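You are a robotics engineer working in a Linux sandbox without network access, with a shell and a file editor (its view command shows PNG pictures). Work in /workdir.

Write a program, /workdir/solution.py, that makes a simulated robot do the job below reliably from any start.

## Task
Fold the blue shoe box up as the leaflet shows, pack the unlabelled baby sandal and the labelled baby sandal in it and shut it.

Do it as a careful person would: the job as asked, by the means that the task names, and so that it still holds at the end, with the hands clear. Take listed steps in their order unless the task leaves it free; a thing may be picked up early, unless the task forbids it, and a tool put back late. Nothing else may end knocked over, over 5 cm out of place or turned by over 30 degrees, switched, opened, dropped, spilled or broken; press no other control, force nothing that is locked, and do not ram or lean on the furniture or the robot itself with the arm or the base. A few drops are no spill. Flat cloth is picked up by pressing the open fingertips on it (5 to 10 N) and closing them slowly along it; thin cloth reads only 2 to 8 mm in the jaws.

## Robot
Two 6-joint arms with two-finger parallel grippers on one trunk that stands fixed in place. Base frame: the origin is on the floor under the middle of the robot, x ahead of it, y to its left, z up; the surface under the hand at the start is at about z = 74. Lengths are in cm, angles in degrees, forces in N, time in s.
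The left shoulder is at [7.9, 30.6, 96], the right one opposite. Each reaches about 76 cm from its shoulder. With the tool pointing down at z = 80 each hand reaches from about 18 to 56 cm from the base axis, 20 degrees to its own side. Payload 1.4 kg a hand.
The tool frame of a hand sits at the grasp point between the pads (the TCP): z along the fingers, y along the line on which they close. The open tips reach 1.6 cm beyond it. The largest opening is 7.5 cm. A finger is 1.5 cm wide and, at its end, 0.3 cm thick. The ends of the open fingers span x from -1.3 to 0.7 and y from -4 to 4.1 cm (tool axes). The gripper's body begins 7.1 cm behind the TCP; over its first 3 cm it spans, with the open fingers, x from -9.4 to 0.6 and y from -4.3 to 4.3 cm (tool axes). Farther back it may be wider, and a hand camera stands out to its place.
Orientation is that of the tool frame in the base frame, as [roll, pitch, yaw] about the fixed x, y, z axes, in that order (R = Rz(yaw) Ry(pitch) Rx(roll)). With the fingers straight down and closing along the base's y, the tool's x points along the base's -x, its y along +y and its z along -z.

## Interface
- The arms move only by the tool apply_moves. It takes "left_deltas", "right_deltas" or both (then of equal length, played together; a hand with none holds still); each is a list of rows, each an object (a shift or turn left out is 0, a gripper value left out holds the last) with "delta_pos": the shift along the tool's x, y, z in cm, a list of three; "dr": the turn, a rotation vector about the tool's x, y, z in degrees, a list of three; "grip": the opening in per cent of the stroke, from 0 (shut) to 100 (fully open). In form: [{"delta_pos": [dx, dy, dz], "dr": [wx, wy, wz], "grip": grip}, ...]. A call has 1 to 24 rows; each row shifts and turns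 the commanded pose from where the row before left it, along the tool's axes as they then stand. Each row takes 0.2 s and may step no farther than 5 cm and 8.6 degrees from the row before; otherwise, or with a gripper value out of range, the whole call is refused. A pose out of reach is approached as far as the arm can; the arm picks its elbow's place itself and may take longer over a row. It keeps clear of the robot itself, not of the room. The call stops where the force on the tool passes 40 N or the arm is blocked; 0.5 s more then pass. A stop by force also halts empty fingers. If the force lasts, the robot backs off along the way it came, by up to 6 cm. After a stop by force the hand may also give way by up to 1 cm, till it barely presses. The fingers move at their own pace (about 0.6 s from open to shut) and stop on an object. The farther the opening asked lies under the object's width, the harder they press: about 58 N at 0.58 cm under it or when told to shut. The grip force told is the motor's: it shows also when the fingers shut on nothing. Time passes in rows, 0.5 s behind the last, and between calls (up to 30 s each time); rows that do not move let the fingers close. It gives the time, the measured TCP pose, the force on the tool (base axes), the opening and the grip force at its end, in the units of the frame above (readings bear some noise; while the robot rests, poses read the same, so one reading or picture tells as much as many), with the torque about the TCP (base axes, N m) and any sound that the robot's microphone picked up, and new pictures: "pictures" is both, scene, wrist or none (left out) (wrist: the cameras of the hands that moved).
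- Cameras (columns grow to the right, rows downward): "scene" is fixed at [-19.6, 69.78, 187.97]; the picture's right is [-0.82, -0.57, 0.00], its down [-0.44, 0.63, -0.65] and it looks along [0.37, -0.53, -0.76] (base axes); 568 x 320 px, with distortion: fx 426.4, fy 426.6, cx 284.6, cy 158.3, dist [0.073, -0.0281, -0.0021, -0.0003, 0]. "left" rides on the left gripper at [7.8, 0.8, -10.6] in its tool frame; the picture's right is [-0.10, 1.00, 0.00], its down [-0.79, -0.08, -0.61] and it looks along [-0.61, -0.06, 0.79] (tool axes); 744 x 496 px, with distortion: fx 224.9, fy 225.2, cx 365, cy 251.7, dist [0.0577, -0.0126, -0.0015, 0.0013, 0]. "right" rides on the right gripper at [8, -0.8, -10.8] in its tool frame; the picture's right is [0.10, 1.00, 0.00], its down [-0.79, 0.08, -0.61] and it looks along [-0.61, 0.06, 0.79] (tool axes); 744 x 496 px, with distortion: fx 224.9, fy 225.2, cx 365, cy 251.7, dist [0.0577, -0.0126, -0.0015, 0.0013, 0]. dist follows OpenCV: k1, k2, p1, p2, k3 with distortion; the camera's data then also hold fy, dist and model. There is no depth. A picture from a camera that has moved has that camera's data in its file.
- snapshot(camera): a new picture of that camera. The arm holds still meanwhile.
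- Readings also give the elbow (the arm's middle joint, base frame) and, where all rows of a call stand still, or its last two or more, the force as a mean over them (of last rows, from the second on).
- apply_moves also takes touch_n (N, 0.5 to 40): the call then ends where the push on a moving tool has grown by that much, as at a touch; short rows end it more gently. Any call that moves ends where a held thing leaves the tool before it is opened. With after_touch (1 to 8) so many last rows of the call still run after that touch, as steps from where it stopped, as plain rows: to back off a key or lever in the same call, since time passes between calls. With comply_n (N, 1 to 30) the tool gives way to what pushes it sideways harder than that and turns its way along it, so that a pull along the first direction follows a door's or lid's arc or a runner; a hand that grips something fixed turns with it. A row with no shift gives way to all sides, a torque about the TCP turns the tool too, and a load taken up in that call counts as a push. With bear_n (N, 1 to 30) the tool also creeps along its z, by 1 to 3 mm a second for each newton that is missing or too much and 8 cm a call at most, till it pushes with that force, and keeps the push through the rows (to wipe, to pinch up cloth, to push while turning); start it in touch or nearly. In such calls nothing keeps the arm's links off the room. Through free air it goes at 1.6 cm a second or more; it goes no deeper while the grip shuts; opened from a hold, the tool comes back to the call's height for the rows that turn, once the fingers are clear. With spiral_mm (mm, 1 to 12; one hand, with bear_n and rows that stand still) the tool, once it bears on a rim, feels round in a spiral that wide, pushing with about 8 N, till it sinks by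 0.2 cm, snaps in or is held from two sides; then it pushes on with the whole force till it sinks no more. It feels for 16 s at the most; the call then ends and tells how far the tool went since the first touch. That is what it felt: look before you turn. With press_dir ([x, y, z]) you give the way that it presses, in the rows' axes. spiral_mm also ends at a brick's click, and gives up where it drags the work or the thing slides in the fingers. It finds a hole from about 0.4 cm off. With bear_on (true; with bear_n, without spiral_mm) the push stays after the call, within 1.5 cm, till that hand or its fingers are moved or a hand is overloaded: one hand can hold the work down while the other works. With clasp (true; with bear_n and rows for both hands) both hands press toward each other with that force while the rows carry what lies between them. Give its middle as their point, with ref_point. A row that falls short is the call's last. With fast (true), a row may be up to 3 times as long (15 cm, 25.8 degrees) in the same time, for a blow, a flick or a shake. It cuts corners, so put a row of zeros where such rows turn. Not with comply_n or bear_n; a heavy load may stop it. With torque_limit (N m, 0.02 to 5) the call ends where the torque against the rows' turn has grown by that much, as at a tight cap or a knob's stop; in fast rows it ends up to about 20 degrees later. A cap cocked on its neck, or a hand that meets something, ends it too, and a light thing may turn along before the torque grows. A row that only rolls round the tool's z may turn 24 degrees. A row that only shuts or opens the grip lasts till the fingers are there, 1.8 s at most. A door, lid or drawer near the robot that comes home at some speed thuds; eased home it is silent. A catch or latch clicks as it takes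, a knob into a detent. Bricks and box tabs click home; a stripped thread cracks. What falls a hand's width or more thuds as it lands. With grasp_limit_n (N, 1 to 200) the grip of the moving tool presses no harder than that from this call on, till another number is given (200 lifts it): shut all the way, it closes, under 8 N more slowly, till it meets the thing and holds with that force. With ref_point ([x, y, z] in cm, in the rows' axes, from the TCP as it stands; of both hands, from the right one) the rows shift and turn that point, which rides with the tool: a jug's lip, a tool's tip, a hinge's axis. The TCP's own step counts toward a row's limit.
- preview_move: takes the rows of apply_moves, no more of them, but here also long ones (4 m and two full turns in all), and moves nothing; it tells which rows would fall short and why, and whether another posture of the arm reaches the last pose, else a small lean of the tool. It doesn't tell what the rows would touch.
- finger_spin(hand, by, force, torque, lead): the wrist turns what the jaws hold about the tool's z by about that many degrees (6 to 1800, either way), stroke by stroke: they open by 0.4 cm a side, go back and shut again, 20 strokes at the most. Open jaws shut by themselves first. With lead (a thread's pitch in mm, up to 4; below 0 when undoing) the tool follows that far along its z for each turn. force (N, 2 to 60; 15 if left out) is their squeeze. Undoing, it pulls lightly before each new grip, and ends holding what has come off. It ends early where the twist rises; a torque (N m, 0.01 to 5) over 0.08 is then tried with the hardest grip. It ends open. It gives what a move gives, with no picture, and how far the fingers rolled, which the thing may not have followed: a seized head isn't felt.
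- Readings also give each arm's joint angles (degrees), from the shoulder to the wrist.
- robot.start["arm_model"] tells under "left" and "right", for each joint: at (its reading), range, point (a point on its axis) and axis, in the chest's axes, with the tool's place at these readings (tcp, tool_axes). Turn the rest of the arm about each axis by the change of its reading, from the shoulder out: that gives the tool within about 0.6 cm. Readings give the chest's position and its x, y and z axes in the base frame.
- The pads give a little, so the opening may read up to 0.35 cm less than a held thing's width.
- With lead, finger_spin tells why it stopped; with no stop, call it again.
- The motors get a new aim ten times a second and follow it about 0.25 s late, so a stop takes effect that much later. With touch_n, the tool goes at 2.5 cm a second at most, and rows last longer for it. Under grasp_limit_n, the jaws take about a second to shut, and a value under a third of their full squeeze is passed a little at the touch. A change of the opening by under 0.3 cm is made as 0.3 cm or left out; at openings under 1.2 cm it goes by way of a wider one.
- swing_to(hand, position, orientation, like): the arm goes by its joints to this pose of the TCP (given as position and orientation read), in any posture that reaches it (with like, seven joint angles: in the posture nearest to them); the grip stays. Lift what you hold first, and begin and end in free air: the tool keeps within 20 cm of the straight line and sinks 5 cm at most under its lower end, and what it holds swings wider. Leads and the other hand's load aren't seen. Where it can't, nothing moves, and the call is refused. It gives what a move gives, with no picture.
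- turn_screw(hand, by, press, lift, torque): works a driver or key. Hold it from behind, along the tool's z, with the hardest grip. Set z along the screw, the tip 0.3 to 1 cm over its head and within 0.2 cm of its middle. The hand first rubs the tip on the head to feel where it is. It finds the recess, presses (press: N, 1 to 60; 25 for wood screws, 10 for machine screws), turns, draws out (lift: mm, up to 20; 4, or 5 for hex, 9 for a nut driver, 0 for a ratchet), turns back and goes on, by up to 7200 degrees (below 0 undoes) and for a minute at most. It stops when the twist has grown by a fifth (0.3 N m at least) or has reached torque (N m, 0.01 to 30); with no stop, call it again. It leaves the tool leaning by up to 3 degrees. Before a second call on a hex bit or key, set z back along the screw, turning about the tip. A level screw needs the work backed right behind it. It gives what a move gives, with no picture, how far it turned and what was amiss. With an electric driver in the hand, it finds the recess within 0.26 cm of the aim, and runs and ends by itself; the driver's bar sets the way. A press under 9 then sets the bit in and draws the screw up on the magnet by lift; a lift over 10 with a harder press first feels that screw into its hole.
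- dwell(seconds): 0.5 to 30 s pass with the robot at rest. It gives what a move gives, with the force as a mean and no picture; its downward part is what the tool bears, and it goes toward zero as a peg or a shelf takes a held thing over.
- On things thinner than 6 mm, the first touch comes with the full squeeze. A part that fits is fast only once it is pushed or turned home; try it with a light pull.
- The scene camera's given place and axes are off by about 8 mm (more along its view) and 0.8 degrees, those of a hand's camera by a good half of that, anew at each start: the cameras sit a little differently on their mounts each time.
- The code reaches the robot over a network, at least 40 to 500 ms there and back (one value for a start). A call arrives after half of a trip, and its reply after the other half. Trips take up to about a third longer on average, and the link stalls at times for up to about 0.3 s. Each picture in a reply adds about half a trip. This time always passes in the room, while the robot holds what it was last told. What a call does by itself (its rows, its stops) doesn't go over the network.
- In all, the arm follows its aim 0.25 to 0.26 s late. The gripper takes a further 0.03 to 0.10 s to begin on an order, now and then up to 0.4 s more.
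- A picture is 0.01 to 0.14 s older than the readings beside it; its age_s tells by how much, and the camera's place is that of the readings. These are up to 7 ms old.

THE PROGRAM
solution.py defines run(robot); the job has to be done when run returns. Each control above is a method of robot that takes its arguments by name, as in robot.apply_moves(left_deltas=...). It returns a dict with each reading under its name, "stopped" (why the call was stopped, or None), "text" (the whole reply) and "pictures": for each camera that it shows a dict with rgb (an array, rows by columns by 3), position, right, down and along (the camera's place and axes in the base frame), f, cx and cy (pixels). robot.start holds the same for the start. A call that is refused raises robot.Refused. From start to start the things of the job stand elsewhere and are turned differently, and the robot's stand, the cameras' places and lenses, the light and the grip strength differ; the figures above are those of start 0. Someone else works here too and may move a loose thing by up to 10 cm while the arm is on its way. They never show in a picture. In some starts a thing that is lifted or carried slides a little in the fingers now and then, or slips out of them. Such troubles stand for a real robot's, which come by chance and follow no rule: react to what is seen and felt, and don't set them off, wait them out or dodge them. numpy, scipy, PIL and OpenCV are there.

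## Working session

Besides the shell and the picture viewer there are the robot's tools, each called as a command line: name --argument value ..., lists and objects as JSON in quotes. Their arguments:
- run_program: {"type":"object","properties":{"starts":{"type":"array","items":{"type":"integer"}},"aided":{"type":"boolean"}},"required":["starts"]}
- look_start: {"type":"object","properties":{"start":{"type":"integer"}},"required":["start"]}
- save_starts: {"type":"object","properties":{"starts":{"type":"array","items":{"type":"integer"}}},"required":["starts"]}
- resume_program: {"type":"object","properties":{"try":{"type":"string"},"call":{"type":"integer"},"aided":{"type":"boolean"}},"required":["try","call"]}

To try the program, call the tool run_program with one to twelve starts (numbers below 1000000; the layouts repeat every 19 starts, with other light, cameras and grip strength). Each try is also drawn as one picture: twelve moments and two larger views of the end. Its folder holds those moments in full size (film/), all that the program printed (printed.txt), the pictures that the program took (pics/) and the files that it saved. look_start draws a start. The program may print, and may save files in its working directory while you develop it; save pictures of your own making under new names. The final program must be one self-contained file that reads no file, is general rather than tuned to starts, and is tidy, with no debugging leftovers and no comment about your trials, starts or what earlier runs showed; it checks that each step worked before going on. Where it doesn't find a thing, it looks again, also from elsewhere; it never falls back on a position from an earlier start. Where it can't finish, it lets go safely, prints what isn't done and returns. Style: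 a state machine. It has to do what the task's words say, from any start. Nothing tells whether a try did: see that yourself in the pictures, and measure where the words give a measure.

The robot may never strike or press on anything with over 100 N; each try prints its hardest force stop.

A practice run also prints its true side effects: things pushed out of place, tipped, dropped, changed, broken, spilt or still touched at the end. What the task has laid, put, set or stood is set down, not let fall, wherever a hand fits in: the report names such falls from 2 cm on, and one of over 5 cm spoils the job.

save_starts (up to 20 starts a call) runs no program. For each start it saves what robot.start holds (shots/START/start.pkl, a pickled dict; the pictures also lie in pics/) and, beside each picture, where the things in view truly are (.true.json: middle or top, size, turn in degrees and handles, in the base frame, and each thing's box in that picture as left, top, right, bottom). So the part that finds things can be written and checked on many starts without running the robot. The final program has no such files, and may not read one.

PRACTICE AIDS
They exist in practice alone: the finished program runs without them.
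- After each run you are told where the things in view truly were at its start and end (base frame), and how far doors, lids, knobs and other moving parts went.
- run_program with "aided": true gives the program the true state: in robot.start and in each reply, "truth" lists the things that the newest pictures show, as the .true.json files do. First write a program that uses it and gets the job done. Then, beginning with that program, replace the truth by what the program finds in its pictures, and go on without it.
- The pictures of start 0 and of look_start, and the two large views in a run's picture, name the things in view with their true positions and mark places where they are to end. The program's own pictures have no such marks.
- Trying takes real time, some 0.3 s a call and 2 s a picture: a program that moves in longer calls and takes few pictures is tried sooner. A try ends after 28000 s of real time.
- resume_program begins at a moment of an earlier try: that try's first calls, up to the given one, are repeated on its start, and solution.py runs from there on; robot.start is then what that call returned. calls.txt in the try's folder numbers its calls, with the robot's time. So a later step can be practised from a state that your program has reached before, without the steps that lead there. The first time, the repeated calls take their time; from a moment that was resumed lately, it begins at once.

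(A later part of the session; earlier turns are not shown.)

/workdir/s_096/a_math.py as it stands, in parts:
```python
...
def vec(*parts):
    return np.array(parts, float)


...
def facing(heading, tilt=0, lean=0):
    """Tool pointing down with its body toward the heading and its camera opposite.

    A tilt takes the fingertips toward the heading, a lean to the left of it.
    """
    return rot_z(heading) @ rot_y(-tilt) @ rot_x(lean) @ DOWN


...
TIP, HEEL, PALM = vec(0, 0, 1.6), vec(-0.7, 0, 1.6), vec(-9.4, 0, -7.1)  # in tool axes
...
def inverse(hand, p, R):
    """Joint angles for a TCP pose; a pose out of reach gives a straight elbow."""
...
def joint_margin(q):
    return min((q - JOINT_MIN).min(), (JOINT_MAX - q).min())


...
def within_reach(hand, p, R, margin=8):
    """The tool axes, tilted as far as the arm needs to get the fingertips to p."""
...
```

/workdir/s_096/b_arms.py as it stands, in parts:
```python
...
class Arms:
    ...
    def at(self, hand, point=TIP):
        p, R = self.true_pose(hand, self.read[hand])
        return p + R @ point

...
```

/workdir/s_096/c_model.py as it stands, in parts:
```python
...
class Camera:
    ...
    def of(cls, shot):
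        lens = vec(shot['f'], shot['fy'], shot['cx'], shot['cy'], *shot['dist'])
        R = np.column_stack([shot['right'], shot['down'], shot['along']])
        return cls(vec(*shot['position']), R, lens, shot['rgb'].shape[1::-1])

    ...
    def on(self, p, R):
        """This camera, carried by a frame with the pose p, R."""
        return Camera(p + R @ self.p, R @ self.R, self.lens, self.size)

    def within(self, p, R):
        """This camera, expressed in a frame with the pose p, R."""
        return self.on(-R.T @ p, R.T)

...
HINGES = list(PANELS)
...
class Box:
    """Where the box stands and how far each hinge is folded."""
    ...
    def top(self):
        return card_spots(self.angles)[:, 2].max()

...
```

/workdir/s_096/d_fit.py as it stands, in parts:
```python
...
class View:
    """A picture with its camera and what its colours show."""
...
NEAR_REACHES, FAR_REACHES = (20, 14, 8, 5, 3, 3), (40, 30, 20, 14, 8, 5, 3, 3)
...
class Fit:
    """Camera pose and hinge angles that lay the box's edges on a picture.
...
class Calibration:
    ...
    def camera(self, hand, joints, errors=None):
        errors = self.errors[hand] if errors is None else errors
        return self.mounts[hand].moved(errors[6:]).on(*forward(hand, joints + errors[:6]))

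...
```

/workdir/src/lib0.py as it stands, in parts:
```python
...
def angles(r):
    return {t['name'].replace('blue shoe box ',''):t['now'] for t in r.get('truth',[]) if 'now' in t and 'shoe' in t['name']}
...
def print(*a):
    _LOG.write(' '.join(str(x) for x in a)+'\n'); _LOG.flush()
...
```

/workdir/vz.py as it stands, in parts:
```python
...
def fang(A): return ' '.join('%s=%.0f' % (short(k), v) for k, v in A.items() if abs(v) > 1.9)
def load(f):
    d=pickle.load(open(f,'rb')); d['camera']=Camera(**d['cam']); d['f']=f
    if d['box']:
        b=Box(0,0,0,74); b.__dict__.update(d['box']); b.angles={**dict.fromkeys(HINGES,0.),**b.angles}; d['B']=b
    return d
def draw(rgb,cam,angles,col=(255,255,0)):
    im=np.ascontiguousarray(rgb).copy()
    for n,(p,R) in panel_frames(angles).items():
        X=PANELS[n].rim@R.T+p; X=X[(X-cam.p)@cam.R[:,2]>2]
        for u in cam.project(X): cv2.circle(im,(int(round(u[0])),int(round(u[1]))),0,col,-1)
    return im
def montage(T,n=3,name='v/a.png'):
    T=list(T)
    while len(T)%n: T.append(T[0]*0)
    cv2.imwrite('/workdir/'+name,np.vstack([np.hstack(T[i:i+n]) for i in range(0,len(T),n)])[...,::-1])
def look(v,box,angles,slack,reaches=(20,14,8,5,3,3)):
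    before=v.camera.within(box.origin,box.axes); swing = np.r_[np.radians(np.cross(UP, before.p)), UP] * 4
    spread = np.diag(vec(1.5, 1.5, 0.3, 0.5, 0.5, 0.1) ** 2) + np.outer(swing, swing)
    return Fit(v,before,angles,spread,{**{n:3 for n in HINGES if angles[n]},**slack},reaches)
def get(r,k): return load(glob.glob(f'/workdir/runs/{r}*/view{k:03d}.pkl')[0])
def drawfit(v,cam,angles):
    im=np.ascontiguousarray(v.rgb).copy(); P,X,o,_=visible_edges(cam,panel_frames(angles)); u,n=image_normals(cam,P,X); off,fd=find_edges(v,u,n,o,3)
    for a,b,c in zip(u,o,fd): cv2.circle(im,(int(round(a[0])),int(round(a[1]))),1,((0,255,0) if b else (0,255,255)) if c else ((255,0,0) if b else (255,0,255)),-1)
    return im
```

```bash
cd /workdir && python3 - <<'E'
import glob,re
for f in sorted(glob.glob('runs/0[789]*/log.txt')):
    L=open(f).read().split('\n')
    if not any(l.startswith('## roll') for l in L): continue
    g=lambda l,k:(re.findall(r'(?<![A-Za-z])'+k+r'=(-?\d+)',l) or ['-'])[0]
    o=[f.split('/')[1]]
    for l in L:
        if l.startswith('## creased'): o.append('cr[NS%s FS%s z%s]'%(g(l,'NS'),g(l,'FS'),re.findall(r'r \((.*?)\)',l)[0]))
        if l.startswith('## lifted') and 'FW=' in l: o.append('| NS%s FS%s NFE%s FFE%s |'%tuple(g(l,k) for k in ('NS','FS','NFE','FFE')))
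        m=re.match(r'## roll 8[789] (\d+) \S+ r \(\S+ (\S+) (\S+)\)',l)
        if m and int(m[1])>=92: o.append('%s:z%s WT%s E%s/%s'%(m[1],m[3],g(l,'WT'),g(l,'NFE'),g(l,'FFE')))
        m=re.match(r'## lock 3 (F\(.*?\) )?\S+ r \(\S+ (\S+) (\S+)\)',l)
        if m: o.append('L3:z'+m[3]); break
    print(' '.join(o))
E
grep -h "creased\|## half" runs/09[345]*/log.txt | grep -v " l (" | cut -c1-150 | sed -n 1,40p
```

```text
070_start15 | NS84 FS85 NFE87 FFE81 | 104:z6.3 WT49 E97/96 140:z3.8 WT43 E92/92 | NS89 FS89 NFE90 FFE90 | 116:z4.8 WT86 E90/90 152:z2.5 WT86 E90/90
071_start15 | NS84 FS85 NFE87 FFE81 | 104:z6.4 WT50 E97/96 140:z3.8 WT42 E92/92
072_start6 cr[NS- FS147 z4.4 -4.3 2.4] cr[NS145 FS87 z-4.5 -3.8 2.7] | NS87 FS85 NFE86 FFE82 | 92:z7.3 WT56 E93/96 128:z4.3 WT58 E93/94
073_start0 | NS85 FS85 NFE83 FFE86 | 116:z5.4 WT42 E94/95 152:z3.7 WT39 E90/90
074_start0 | NS85 FS85 NFE83 FFE86 | 116:z5.4 WT45 E94/94
075_start0 | NS85 FS85 NFE83 FFE86 | 116:z5.6 WT42 E95/97
076_start0 | NS85 FS85 NFE83 FFE86 | 116:z5.4 WT43 E94/95 152:z3.2 WT42 E90/90
077_start2 cr[NS- FS148 z4.3 -4.3 2.2] cr[NS116 FS87 z-4.2 -4.2 1.8] cr[NS153 FS87 z-2.8 -3.6 3.0] | NS87 FS84 NFE85 FFE85 | 92:z7.2 WT60 E94/97 128:z4.3 WT64 E92/92
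077_start6 cr[NS- FS148 z4.2 -4.3 2.4] cr[NS141 FS88 z-4.9 -4.2 2.6] | NS84 FS85 NFE82 FFE82 | 104:z6.6 WT43 E99/97 140:z4.1 WT33 E92/92
077_start8 cr[NS- FS145 z4.3 -4.1 2.2] cr[NS144 FS86 z-4.2 -3.8 2.8] | NS85 FS84 NFE82 FFE82 | 116:z6.1 WT30 E96/97 152:z3.9 WT31 E90/90
085_start1 cr[NS- FS148 z4.5 -4.4 2.4] cr[NS140 FS87 z-5.0 -3.9 2.3] | NS83 FS84 NFE81 FFE82 | 104:z7.0 WT38 E103/104 140:z6.0 WT15 E97/96 L3:z4.1
085_start3 cr[NS- FS147 z4.3 -4.2 2.4] cr[NS143 FS87 z-4.4 -3.9 2.7] | NS86 FS85 NFE83 FFE83 | 104:z6.6 WT47 E99/99 140:z3.9 WT39 E92/92 L3:z3.7
085_start4 cr[NS- FS149 z4.2 -4.3 2.4] cr[NS144 FS88 z-4.4 -3.7 2.7] | NS85 FS85 NFE83 FFE83 | 116:z5.9 WT30 E97/98 152:z3.7 WT36 E90/90 L3:z4.0
085_start5 cr[NS- FS146 z4.2 -4.1 2.3] cr[NS144 FS86 z-4.4 -4.1 2.8] | NS85 FS85 NFE83 FFE83 | 92:z7.5 WT53 E97/97 128:z4.8 WT44 E94/94 L3:z4.1
086_start4 cr[NS- FS149 z4.3 -4.6 2.4] cr[NS143 FS88 z-4.5 -3.9 2.7] | NS86 FS85 NFE84 FFE83 | 92:z7.4 WT53 E97/97 128:z4.4 WT46 E93/93 L3:z3.7
086_start5 cr[NS- FS147 z4.2 -4.1 2.2] cr[NS142 FS87 z-4.7 -4.0 2.6] | NS85 FS85 NFE84 FFE84 | 104:z6.6 WT50 E97/97 140:z3.9 WT41 E92/92 L3:z3.6
086_start7 cr[NS- FS146 z4.3 -4.2 2.2] cr[NS142 FS86 z-4.8 -3.9 2.6] | NS84 FS84 NFE82 FFE84 | 92:z7.5 WT44 E102/104 128:z6.2 WT26 E99/100 L3:z4.2
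086_start9 cr[NS- FS149 z4.2 -4.2 2.4] cr[NS144 FS88 z-4.4 -4.0 2.8] | NS86 FS85 NFE84 FFE83 | 92:z7.4 WT56 E98/97 128:z4.6 WT51 E94/94 L3:z3.9
090_start10 cr[NS- FS147 z4.1 -4.3 2.4] cr[NS144 FS87 z-4.5 -3.9 2.6] | NS85 FS86 NFE83 FFE84 | 104:z6.5 WT50 E96/97 140:z3.7 WT44 E90/90 L3:z4.0
090_start11 cr[NS- FS147 z4.0 -4.5 2.4] cr[NS137 FS87 z-5.1 -4.2 2.1] | NS82 FS84 NFE81 FFE84 | 92:z7.8 WT50 E105/108 128:z6.2 WT25 E101/102 L3:z4.2
090_start12 cr[NS- FS2 z-1.0 -5.3 0.3] cr[NS- FS149 z4.1 -4.3 2.3] cr[NS143 FS88 z-4.4 -3.8 2.8] | NS85 FS84 NFE83 FFE84 | 104:z6.7 WT49 E97/97 140:z4.2 WT40 E93/93 L3:z4.2
090_start13 cr[NS- FS149 z4.1 -4.1 2.4] cr[NS144 FS88 z-4.2 -3.9 2.9] | NS86 FS84 NFE84 FFE87 | 92:z7.6 WT57 E97/97 128:z4.5 WT52 E94/94 L3:z3.7
093_start12 cr[NS- FS- z-0.8 -5.4 0.3] cr[NS- FS148 z4.1 -4.3 2.3] cr[NS143 FS87 z-4.3 -3.9 2.8] | NS85 FS84 NFE83 FFE86 | 104:z6.8 WT49 E99/99 140:z4.1 WT39 E92/92 L3:z3.7
093_start14 cr[NS- FS147 z4.4 -4.3 2.2] cr[NS143 FS87 z-4.3 -3.9 2.8] | NS85 FS84 NFE82 FFE86 | 92:z7.6 WT50 E100/101 128:z4.8 WT37 E93/93 L3:z4.1
093_start16 cr[NS- FS148 z4.2 -4.3 2.5] cr[NS143 FS88 z-4.2 -3.9 2.8] | NS83 FS84 NFE81 FFE84 | 92:z7.6 WT41 E104/108 128:z6.5 WT24 E100/103 L3:z4.6
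093_start17 cr[NS- FS149 z4.1 -4.3 2.4] cr[NS142 FS88 z-4.9 -4.0 2.5] | NS84 FS85 NFE83 FFE85 | 92:z7.7 WT48 E96/96 128:z4.7 WT37 E93/93 L3:z3.9
094_start0 cr[NS- FS147 z4.1 -4.3 2.4] cr[NS141 FS87 z-4.7 -4.1 2.6] | NS83 FS86 NFE80 FFE83 | 92:z7.6 WT48 E103/107 128:z6.1 WT26 E98/100 L3:z3.8
094_start18 cr[NS- FS149 z4.4 -4.4 2.3] cr[NS11 FS88 z-3.1 -4.1 2.0] cr[NS138 FS88 z-5.4 -4.1 2.2] | NS82 FS87 NFE81 FFE85 | 116:z5.9 WT21 E92/94 152:z4.4 WT21 E90/90 L3:z4.8
094_start2 cr[NS- FS148 z4.2 -4.2 2.3] cr[NS137 FS88 z-5.4 -4.2 2.0] | NS81 FS87 NFE80 FFE85 | 104:z6.8 WT18 E93/98 140:z5.1 WT14 E90/90 L3:z4.9
094_start6 cr[NS- FS148 z4.4 -4.2 2.4] cr[NS141 FS87 z-5.1 -4.3 2.4] | NS84 FS85 NFE82 FFE83 | 104:z6.6 WT43 E99/100 140:z3.9 WT38 E91/91 L3:z3.6
095_start13 cr[NS- FS149 z4.0 -4.1 2.4] cr[NS141 FS88 z-4.4 -4.0 2.8] | NS84 FS84 NFE87 FFE84 | 92:z7.5 WT56 E97/97 128:z4.7 WT50 E94/94 L3:z4.1
095_start15 cr[NS- FS149 z4.3 -4.3 2.4] cr[NS140 FS88 z-4.8 -4.0 2.5] | NS84 FS85 NFE81 FFE83 | 92:z7.6 WT41 E104/108 128:z6.5 WT24 E101/103 L3:z3.9
095_start2 cr[NS- FS146 z4.5 -4.3 2.2] cr[NS135 FS86 z-5.3 -4.3 2.1] | NS80 FS87 NFE79 FFE85 | 104:z7.2 WT38 E108/113 140:z6.5 WT15 E103/106 L3:z6.7
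095_start3 cr[NS- FS147 z4.2 -4.2 2.3] cr[NS144 FS87 z-4.5 -3.9 2.7] | NS85 FS85 NFE83 FFE84 | 116:z5.4 WT44 E95/95 152:z3.6 WT41 E91/91 L3:z3.9
## half 233.0 r (7.7 -4.8 1.8) lag (0.2 0.3 0.4) w 7.5 (40.1 -12.2 -3.0 0.0) 
## creased 246.7 r (-0.8 -5.4 0.3) lag (-1.1 -0.2 -0.5) w 3.02 (40.1 -12.2 -3.0 0.0) 
## half 331.0 r (13.2 -4.5 3.3) lag (-5.3 -0.1 -1.1) w 7.5 (40.1 -12.4 -3.0 0.0) FS=39
## creased 344.7 r (4.1 -4.3 2.3) lag (-6.0 -1.5 -2.5) w 3.1 (40.0 -12.4 -4.0 0.0) FFE=-27 FS=148 FBE=-27
## half 427.5 r (-13.3 -4.3 3.2) lag (5.2 1.3 0.9) w 7.5 (40.9 -12.0 2.0 0.0) FFE=-11 NS=38 FS=87 FBE=-11
## creased 441.3 r (-4.3 -3.9 2.8) lag (1.3 -0.4 -0.9) w 3.02 (41.1 -12.0 3.0 0.0) NFE=-14 NBE=-14 FFE=-11 NS=143 FS=87 FBE=-11
## half 231.6 r (13.4 -4.4 3.1) lag (-5.5 -0.2 -1.0) w 7.5 (40.5 -12.5 -1.0 0.0) FS=38
## creased 245.5 r (4.4 -4.3 2.2) lag (-6.4 -1.2 -2.4) w 3.06 (40.4 -12.5 -1.0 0.0) FFE=-25 FS=147 FBE=-24
## half 329.7 r (-13.5 -4.5 3.0) lag (5.4 1.6 1.1) w 7.5 (40.5 -12.3 2.0 0.0) NS=36 FFE=-10 FS=87 FBE=-10
## creased 343.6 r (-4.3 -3.9 2.8) lag (1.2 -0.4 -0.9) w 3.02 (40.8 -12.3 3.0 0.0) NFE=-14 NS=143 NBE=-14 FFE=-10 FS=87 FBE=-10
## half 289.2 r (13.2 -4.5 3.6) lag (-5.3 -0.0 -1.1) w 7.48 (38.5 -12.2 2.0 0.0) FS=41
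## creased 302.9 r (4.2 -4.3 2.5) lag (-6.2 -1.1 -2.7) w 3.07 (38.4 -12.2 2.0 0.0) FFE=-28 FS=148 FBE=-28
## half 386.7 r (-13.3 -4.3 3.0) lag (5.2 1.4 1.1) w 7.5 (39.2 -12.3 2.0 0.0) NS=37 FFE=-12 FS=88 FBE=-12
## creased 400.4 r (-4.2 -3.9 2.8) lag (1.2 -0.4 -0.9) w 3.0 (39.4 -12.3 3.0 0.0) NFE=-14 NS=143 FFE=-12 NBE=-14 FS=88 FBE=-12
## half 249.7 r (13.2 -4.4 3.5) lag (-5.3 -0.2 -1.2) w 7.5 (40.1 -12.2 -2.0 0.0) FS=42
## creased 263.4 r (4.1 -4.3 2.4) lag (-6.0 -1.4 -2.5) w 3.05 (40.1 -12.2 -2.0 0.0) FFE=-28 FS=149 FBE=-28
## half 345.4 r (-13.5 -4.2 3.1) lag (5.4 1.3 1.1) w 7.5 (40.8 -11.8 2.0 0.0) FFE=-13 FS=88 NS=36 FBE=-13
## creased 359.1 r (-4.9 -4.0 2.5) lag (1.9 -0.3 -0.6) w 3.08 (41.1 -11.8 2.0 0.0) NBE=-10 FFE=-13 FS=88 NS=142 NFE=-10 FBE=-13
## half 333.6 r (13.1 -4.8 3.3) lag (-5.2 0.3 -0.9) w 7.5 (38.2 -11.9 2.0 0.0) FS=38
## creased 347.9 r (4.1 -4.3 2.4) lag (-6.2 -1.0 -2.5) w 3.01 (38.2 -11.9 2.0 0.0) FFE=-27 FS=147 FBE=-27
## half 438.9 r (-13.0 -4.2 3.3) lag (5.0 1.3 0.9) w 7.5 (39.5 -12.0 3.0 0.0) FFE=-12 NS=41 FS=87 L=-2 FBE=-12
## creased 453.2 r (-4.7 -4.1 2.6) lag (1.7 -0.2 -0.7) w 3.08 (39.8 -12.0 4.0 0.0) NFE=-9 FFE=-12 NS=141 FS=87 FBE=-12 NBE=-9
## half 289.2 r (13.1 -4.5 3.6) lag (-5.3 0.1 -1.2) w 7.5 (40.2 -13.4 2.0 0.0) FS=42
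## creased 303.2 r (4.4 -4.4 2.3) lag (-6.4 -0.8 -2.6) w 3.07 (40.1 -13.4 2.0 0.0) FBE=-28 FS=149 FFE=-28
## half 392.1 r (-13.7 -4.2 2.9) lag (5.7 1.3 1.2) w 7.5 (41.0 -12.7 2.0 0.0) NS=28 FBE=-12 FS=88 FFE=-12
## creased 406.1 r (-3.1 -4.1 2.0) lag (0.1 -0.1 -0.2) w 2.98 (41.4 -12.7 4.0 0.0) NS=11 FBE=-12 FS=88 FFE=-12
## half 524.1 r (-13.5 -4.2 3.0) lag (5.4 1.3 1.0) w 7.5 (40.1 -12.8 1.0 0.0) L=-2 NS=33 FBE=-12 FS=88 FFE=-12
## creased 538.1 r (-5.4 -4.1 2.2) lag (2.4 -0.1 -0.3) w 2.98 (40.3 -12.8 2.0 0.0) NFE=-4 NS=138 NBE=-4 FBE=-12 FS=88 FFE=-12
## half 276.0 r (13.2 -4.5 3.2) lag (-5.3 0.1 -1.0) w 7.5 (39.5 -13.1 2.0 0.0) FS=41
## creased 289.7 r (4.2 -4.2 2.3) lag (-6.3 -1.0 -2.7) w 3.0 (39.5 -13.1 2.0 0.0) FBE=-28 FS=148 FFE=-28
## half 373.7 r (-13.2 -4.1 3.0) lag (5.1 1.2 1.1) w 7.5 (39.2 -12.6 2.0 0.0) FBE=-12 NS=36 FS=88 FFE=-12
## creased 387.5 r (-5.4 -4.2 2.0) lag (2.4 -0.0 -0.1) w 3.04 (39.5 -12.6 3.0 0.0) FBE=-12 NS=137 FS=88 FFE=-12
## half 355.2 r (13.2 -4.3 3.5) lag (-5.3 -0.2 -1.1) w 7.49 (39.2 -13.4 -4.0 0.0) FS=41
## creased 369.5 r (4.4 -4.2 2.4) lag (-6.4 -1.4 -2.6) w 3.08 (39.2 -13.4 -4.0 0.0) FFE=-27 FS=148 FBE=-27
## half 461.2 r (-13.5 -4.1 2.9) lag (5.4 1.2 1.2) w 7.49 (39.3 -13.0 0.0 0.0) FFE=-12 FS=87 NS=37 FBE=-12
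## creased 475.5 r (-5.1 -4.3 2.4) lag (2.1 0.0 -0.5) w 3.04 (39.5 -13.0 0.0 0.0) FFE=-12 NFE=-10 NBE=-10 FS=87 NS=141 FBE=-12
## half 270.0 r (13.0 -4.3 3.5) lag (-5.2 -0.2 -1.2) w 7.5 (39.6 -13.0 -2.0 0.0) FS=43
## creased 284.0 r (4.0 -4.1 2.4) lag (-6.0 -1.4 -2.6) w 2.98 (39.6 -13.0 -2.0 0.0) FFE=-29 FS=149 FBE=-28
## half 368.5 r (-13.2 -4.2 3.4) lag (5.1 1.3 0.8) w 7.5 (40.2 -12.8 1.0 0.0) FFE=-12 NS=40 FS=88 FBE=-12
## creased 382.4 r (-4.4 -4.0 2.8) lag (1.4 -0.3 -0.9) w 3.04 (40.6 -12.8 2.0 0.0) NFE=-10 FFE=-12 NBE=-10 NS=141 FS=88 FBE=-12
```

```bash
cd /workdir && free -g | head -2; cat > t1.py <<'E'
exec(open('vz.py').read())
import json
def pic(run,n):
    f=glob.glob(f'/workdir/runs/{run}*/pics/{n}*.png')[0]; j=json.load(open(f[:-3]+'json')); j['rgb']=cv2.imread(f)[...,::-1].copy()
    return View(j['rgb'],Camera.of(j))
A0={**dict.fromkeys(HINGES,90.),'base':0,'back wall':25,'lid':3,'flap':0,'near wing':87,'far wing':87}
def wide(v,place,A):
    b=Box(*place,74.); return Fit(v,v.camera.within(b.origin,b.axes),A,np.diag(vec(3,3,3,5,5,3)**2),{**{n:3 for n in HINGES if A[n]},'back wall':8,'lid':5},FAR_REACHES)
v=pic('102_start278','401_left')
f=max((wide(v,(39.5+dx,-12.5+dy,-20),{**A0,'back wall':b}) for dx in (-2,0,2) for dy in (-2,0,2) for b in (20,30,40)),key=score_of)
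print(f.score,f.count,f.wrong,fang(f.angles))
T=[drawfit(v,f.camera,f.angles)]
sp=np.diag(vec(.5,.5,.3,.5,.5,.1)**2)
for name in ('far wing','near wing'):
  for a in range(0,106,15):
    A={**f.angles,name:a}; g=Fit(v,f.camera,A,sp,{**{n:3 for n in HINGES if A[n]},'back wall':5,'lid':5,name:8},NEAR_REACHES)
    print(name,a,'%.0f %.0f %d/%d'%(g.angles[name],g.score,g.count,g.wrong))
    if name=='far wing' and a==45: T.append(drawfit(v,g.camera,g.angles))
for r in sorted(glob.glob('runs/09[45]*')):
    for f in sorted(glob.glob(r+'/view*.pkl')):
        d=load(f)
        if ('wings' in d['where'] and 'look_at_lid' in d['where']) or ('take' in d['where'] and d['hand']=='left' and d['angles'].get('near wing',0)>70):
            v=View(d['rgb'],d['camera']); o=[]
            for name in ('far wing','near wing'):
                G=[look(v,d['B'],{**d['B'].angles,'back wall':d['angles']['back wall'],name:a},{'back wall':5,'lid':5,name:8}) for a in range(0,106,15)]
                m=max(g.score for g in G); o.append(' '.join('%3.0f:%3.0f'%(g.angles[name],g.score-m) for g in G))
            print(r[5:],f[-7:-4],d['where'][:16],'BW%.0f'%d['angles']['back wall'],' | '.join(o))
            if 'start13' in r: T.append(d['rgb'])
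montage(T,2)
E
time python3 t1.py
```

```text
               total        used        free      shared  buff/cache   available
Mem:               3           0           3           0           0           3
302.47015986272316 374 22 FW=91 WT=97 IW=99 BW=27 NS=88 NW=86 NFE=87 NBE=85 FS=92 FWi=90 FFE=90 FBE=90
far wing 0 39 301 379/20
far wing 15 40 308 379/20
far wing 30 40 310 378/21
far wing 45 40 311 378/21
far wing 60 41 306 375/23
far wing 75 89 308 371/26
far wing 90 90 311 371/25
far wing 105 90 311 372/24
near wing 0 1 197 294/61
near wing 15 14 196 293/62
near wing 30 53 293 355/23
near wing 45 53 297 354/22
near wing 60 86 302 370/27
near wing 75 86 312 372/24
near wing 90 86 312 371/24
near wing 105 86 309 371/24
094_start0 049 look:1020<look_a BW30  34:-31  35:-24  35:-20  36:-21  56:-22  90: -2  90:  0  91: -2 |   1:-115  17:-113  48:-106  54:-16  86: -6  86: -1  86:  0  86: -2
094_start0 050 look:1020<take:1 BW30   0:-108  27:-67  80:-23  81:-12  81: -4  81: -1  82:  0  82: -4 |   4:-44   5:-39  29:-41  45:-31  75: -6  80: -1  81:  0  82: -2
094_start18 052 look:1020<look_a BW30  42:-32  45:-24  57:-17  59:-12  62:-12  90: -2  91:  0  91: -1 |   1:-107  13:-107  51:-62  47:-10  86: -4  86: -1  86:  0  86: -2
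094_start18 053 look:1020<take:1 BW30  14:-57  24:-49  65:-16  65:-11  68: -3  69:  0  70: -3  72: -7 |  -2:  0  10:-28  23:-28  34:-31  40:-27  47: -9  76: -7  76:-14
094_start2 045 look:1020<look_a BW31  41:-22  42:-15  55:-10  56: -6  58: -8  90: -1  90: -0  91:  0 |   1:-108  14:-107  47:-15  53:-12  69:-38  86: -1  86:  0  86: -2
094_start2 046 look:1020<take:1 BW30  -1:-95  23:-70  82:-34  85:-13  86: -3  86:  0  86: -4  86: -4 |   0:-22  15:-27  30:-27  45:-25  62:-16  85:  0  74:-29  87:-14
094_start6 052 look:1020<look_a BW25  35:-15  36: -6  37: -3  44: -2  47: -4  90:  0  90: -0  91: -2 |   0:-116  16:-115  36:-109  56:-14  86: -5  86: -1  86:  0  86: -3
094_start6 053 look:1020<take:1 BW25   5:-101  18:-65  66:-12  67: -7  68:  0  68: -9  69:-12  72:-17 |  -2: -5  18:-25  21:-24  37:-34  43: -9  48:-17  82:  0  83: -4
095_start13 045 look:1021<look_a BW27  36:-16  36: -9  37: -5  37: -7  37:-10  90: -0  91:  0  91: -0 |   0:-114  16:-110  35:-109  54:-58  87: -4  87: -1  87:  0  87: -2
095_start13 046 look:1021<take:1 BW27   0:-83  27:-48  71:-10  71: -4  72:  0  74: -4  74: -6 107: -4 |  13:-36  11:-38  30:-35  38:-29  67:-25  82: -9  84:  0  84: -3
095_start15 042 look:1021<look_a BW30  36:-19  36:-13  37:-10  37:-10  38:-14  92: -1  92:  0  92: -1 |   0:-114  16:-112  54:-21  50:-17  86: -4  86:  0  86: -0  86: -3
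095_start15 043 look:1021<take:1 BW30  12:-72  20:-64  81:-18  81:-10  81: -3  81: -0  82:  0  83: -7 |   4:-32  15:-34  28:-30  47:-25  83: -4  84:  0  84: -1  84: -3
095_start2 044 look:1021<look_a BW30  35:-27  43:-18  50:-10  51: -6  52: -7  90: -3  91:  0  91: -2 |   0:-120  13:-119  56:-45  56:-90  86: -5  87: -1  87:  0  87: -2
095_start2 045 look:1021<take:1 BW30   8:-101  32:-75  93:-31  94:-22  94:-12  95:  0  95: -6  96: -5 |   0:-24  15:-29  30:-28  45:-30  60:-31  85: -6  86:  0 113:-20
095_start3 044 look:1021<look_a BW28  39:-25  40:-19  43:-16  56: -8  57:-10  90: -3  90:  0  91: -3 |   1:-117  16:-115  53:-77  54:-17  86: -5  86: -1  86:  0  87: -4
095_start3 045 look:1021<take:1 BW28  -1:-112  32:-67  77:-21  77: -9  78: -2  79:  0  79: -1  79: -5 |   6:-12  12:-14  31: -9  43: -3  54: -6  60:-12  78:  0  82: -7
real	0m9.765s
user	0m9.536s
sys	0m0.237s
```

View /workdir/v/a.png

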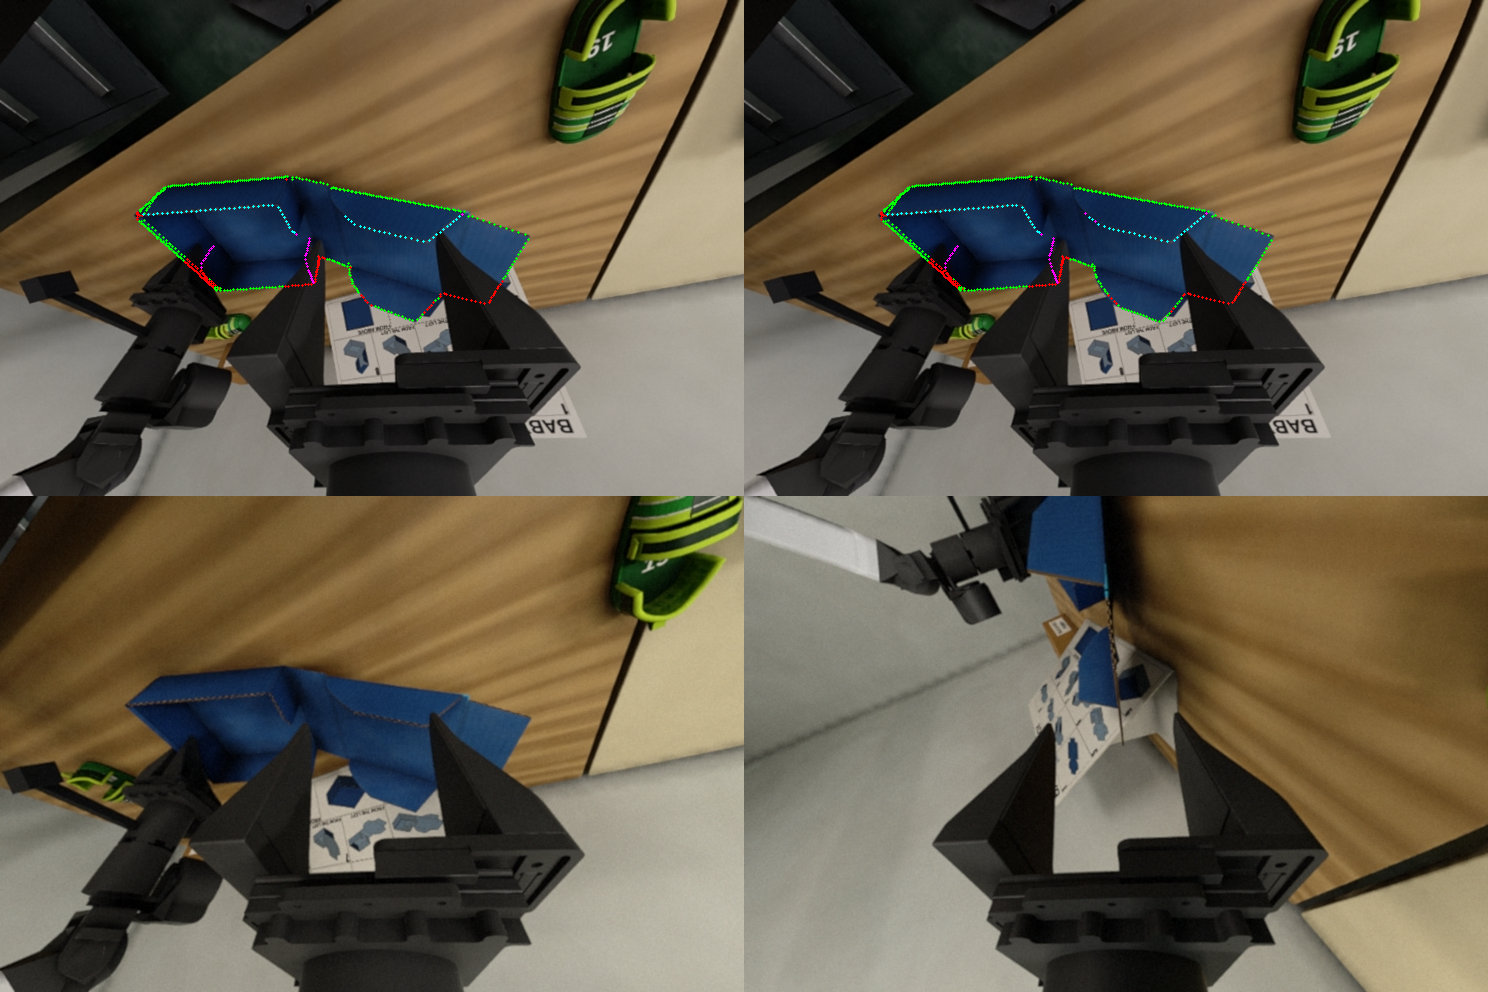

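```bash
cd /workdir && python3 - <<'E'
import glob,re
for f in sorted(glob.glob('runs/0[6789]*/log.txt')):
    L=open(f).read().split('\n'); o=[]
    for i,l in enumerate(L):
        if l.startswith('## creased'):
            g=lambda l,k:(re.findall(r'(?<![A-Za-z])'+k+r'=(-?\d+)',l) or ['-'])[0]
            xyz=re.findall(r'r \((.*?)\)',l)[0]; k='NS' if g(l,'FS')!='-' and 70<int(g(l,'FS'))<95 and g(l,'NS')!='-' else 'FS'
            look=[m for m in L[i:i+3] if m.startswith('look')]; nxt=[m for m in L[i+1:i+12] if m.startswith('## held') or m.startswith('## half')]
            o.append('%s (%s) %s seen %s true %s |'%(k,xyz,g(l,k),g(look[0].split('|')[0],k) if look else '?',g(nxt[0],k) if nxt else '?'))
    if o: print(f.split('/')[1],*o)
E
cat > t2.py <<'E'
exec(open('vz.py').read()); exec(open('s/f_hands.py').read())
T=[]
for r,k in (('095_start13',45),('094_start6',52)):
  d=get(r,k); B=d['B']; B.angles.update({'back wall':d['angles']['back wall']})
  mount=d['camera'].within(*d['pose']['left'][:2])
  for x,y,h in ((0,22,-90),(0,20,-70)):
    p=B.at(x,y,max(B.top()+4,19)); R=within_reach('left',p,facing(B.yaw+h,0)); q=inverse('left',p-R@TIP,R)
    print(p,'tilt',np.degrees(np.arccos(-R[2,2])),q,joint_margin(q))
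    cam=mount.on(p-R@TIP,R).within(B.origin,B.axes); im=d['rgb']//3
    for a,c in ((45,(255,0,0)),(0,(0,255,255)),(87,(255,255,0))): im=draw(im,cam,{**B.angles,'near wing':a,'far wing':a},c)
    T.append(im)
montage(T,2)
E
python3 t2.py; grep -n "def within_reach" -A14 s/a_math.py; grep -n "def tilted" -A10 s/a_math.py;  grep -n "def facing" -A8 s/a_math.py
```

```text
061_start3 FS (4.3 -4.1 2.4) 148 seen 88 true 88 |
062_start3 NS (-4.2 -3.8 2.7) 146 seen 87 true 86 |
068_start15 FS (4.4 -4.2 2.5) 148 seen 88 true 87 | NS (-4.8 -3.9 2.5) 141 seen 84 true 84 |
072_start0 FS (4.1 -4.3 2.5) 149 seen 88 true 88 | NS (-4.5 -3.9 2.9) 144 seen 85 true 85 |
072_start6 FS (4.4 -4.3 2.4) 147 seen 87 true 87 | NS (-4.5 -3.8 2.7) 145 seen 86 true 86 |
077_start2 FS (4.3 -4.3 2.2) 148 seen 87 true 87 | NS (-4.2 -4.2 1.8) 116 seen 68 true 68 | NS (-2.8 -3.6 3.0) 153 seen 92 true ? |
077_start6 FS (4.2 -4.3 2.4) 148 seen 88 true 87 | NS (-4.9 -4.2 2.6) 141 seen 84 true 84 |
077_start8 FS (4.3 -4.1 2.2) 145 seen 85 true 85 | NS (-4.2 -3.8 2.8) 144 seen 86 true 85 |
085_start1 FS (4.5 -4.4 2.4) 148 seen 87 true 87 | NS (-5.0 -3.9 2.3) 140 seen 83 true 83 |
085_start3 FS (4.3 -4.2 2.4) 147 seen 87 true 87 | NS (-4.4 -3.9 2.7) 143 seen 85 true 85 |
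085_start4 FS (4.2 -4.3 2.4) 149 seen 87 true 88 | NS (-4.4 -3.7 2.7) 144 seen 86 true 86 |
085_start5 FS (4.2 -4.1 2.3) 146 seen 86 true 86 | NS (-4.4 -4.1 2.8) 144 seen 86 true 86 |
086_start4 FS (4.3 -4.6 2.4) 149 seen 88 true 88 | NS (-4.5 -3.9 2.7) 143 seen 86 true 85 |
086_start5 FS (4.2 -4.1 2.2) 147 seen 87 true 87 | NS (-4.7 -4.0 2.6) 142 seen 85 true 84 |
086_start7 FS (4.3 -4.2 2.2) 146 seen 86 true 86 | NS (-4.8 -3.9 2.6) 142 seen 84 true 84 |
086_start9 FS (4.2 -4.2 2.4) 149 seen 88 true 88 | NS (-4.4 -4.0 2.8) 144 seen 86 true 86 |
090_start10 FS (4.1 -4.3 2.4) 147 seen 87 true 87 | NS (-4.5 -3.9 2.6) 144 seen 85 true 85 |
090_start11 FS (4.0 -4.5 2.4) 147 seen 87 true 86 | NS (-5.1 -4.2 2.1) 137 seen 81 true 81 |
090_start12 FS (-1.0 -5.3 0.3) 2 seen - true - | FS (4.1 -4.3 2.3) 149 seen 88 true 88 | NS (-4.4 -3.8 2.8) 143 seen 84 true 85 |
090_start13 FS (4.1 -4.1 2.4) 149 seen 88 true 87 | NS (-4.2 -3.9 2.9) 144 seen 86 true 86 |
093_start12 FS (-0.8 -5.4 0.3) - seen -2 true - | FS (4.1 -4.3 2.3) 148 seen 87 true 87 | NS (-4.3 -3.9 2.8) 143 seen 84 true 85 |
093_start14 FS (4.4 -4.3 2.2) 147 seen 87 true 86 | NS (-4.3 -3.9 2.8) 143 seen 85 true 85 |
093_start16 FS (4.2 -4.3 2.5) 148 seen 88 true 86 | NS (-4.2 -3.9 2.8) 143 seen 85 true 85 |
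093_start17 FS (4.1 -4.3 2.4) 149 seen 88 true 88 | NS (-4.9 -4.0 2.5) 142 seen 84 true 84 |
094_start0 FS (4.1 -4.3 2.4) 147 seen 87 true 87 | NS (-4.7 -4.1 2.6) 141 seen 83 true 83 |
094_start18 FS (4.4 -4.4 2.3) 149 seen 87 true 87 | NS (-3.1 -4.1 2.0) 11 seen 2 true ? | NS (-5.4 -4.1 2.2) 138 seen 82 true 82 |
094_start2 FS (4.2 -4.2 2.3) 148 seen 87 true 87 | NS (-5.4 -4.2 2.0) 137 seen 82 true 81 |
094_start6 FS (4.4 -4.2 2.4) 148 seen 87 true 87 | NS (-5.1 -4.3 2.4) 141 seen 84 true 84 |
095_start13 FS (4.0 -4.1 2.4) 149 seen 87 true 86 | NS (-4.4 -4.0 2.8) 141 seen 84 true 84 |
095_start15 FS (4.3 -4.3 2.4) 149 seen 88 true 88 | NS (-4.8 -4.0 2.5) 140 seen 83 true 83 |
095_start2 FS (4.5 -4.3 2.2) 146 seen 86 true 86 | NS (-5.3 -4.3 2.1) 135 seen 80 true 79 |
095_start3 FS (4.2 -4.2 2.3) 147 seen 87 true 87 | NS (-4.5 -3.9 2.7) 144 seen 85 true 85 |
[47.   8.2 93.2] tilt 6.000000000000026 [-33.5  41.7  55.   77.3   0.6 -76.5] 7.2439839690079
[46.3  6.3 93.2] tilt 7.999999999999981 [-35.1  45.2  48.7  78.1   0.6 -54.9] 6.409939083672668
[47.   8.2 93.2] tilt 6.000000000000026 [-33.5  41.7  55.1  77.2   0.6 -76.5] 7.2731803791871386
[46.3  6.3 93.2] tilt 7.999999999999981 [-35.1  45.2  48.8  78.1   0.6 -54.9] 6.441662565331498
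160:def within_reach(hand, p, R, margin=8):
161-    """The tool axes, tilted as far as the arm needs to get the fingertips to p."""
162-    for axes in tilted(hand, p, R, 48):
163-        q = inverse(hand, p - axes @ TIP, axes)
164-        if q[2] > JOINT_MIN[2] + margin and q[3] < JOINT_MAX[3] - margin / 2:
165-            break
166-    return axes
167-
168-
169-def outward(hand, p):
170-    """The heading that needs no roll of the wrist at p."""
171-    return bearing(p - shoulder(hand))
172-
154:def tilted(hand, p, R, most):
155-    """Tool axes at p that tilt the fingers farther and farther away from the shoulder."""
156-    axis = unit(np.cross(p - shoulder(hand), UP))
157-    return (from_rotvec(axis * tilt) @ R for tilt in range(0, most + 1, 2))
158-
159-
160-def within_reach(hand, p, R, margin=8):
161-    """The tool axes, tilted as far as the arm needs to get the fingertips to p."""
162-    for axes in tilted(hand, p, R, 48):
163-        q = inverse(hand, p - axes @ TIP, axes)
164-        if q[2] > JOINT_MIN[2] + margin and q[3] < JOINT_MAX[3] - margin / 2:
84:def facing(heading, tilt=0, lean=0):
85-    """Tool pointing down with its body toward the heading and its camera opposite.
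86-
87-    A tilt takes the fingertips toward the heading, a lean to the left of it.
88-    """
89-    return rot_z(heading) @ rot_y(-tilt) @ rot_x(lean) @ DOWN
90-
91-
92-# ---------------------------------------------------------------- arm kinematics
```

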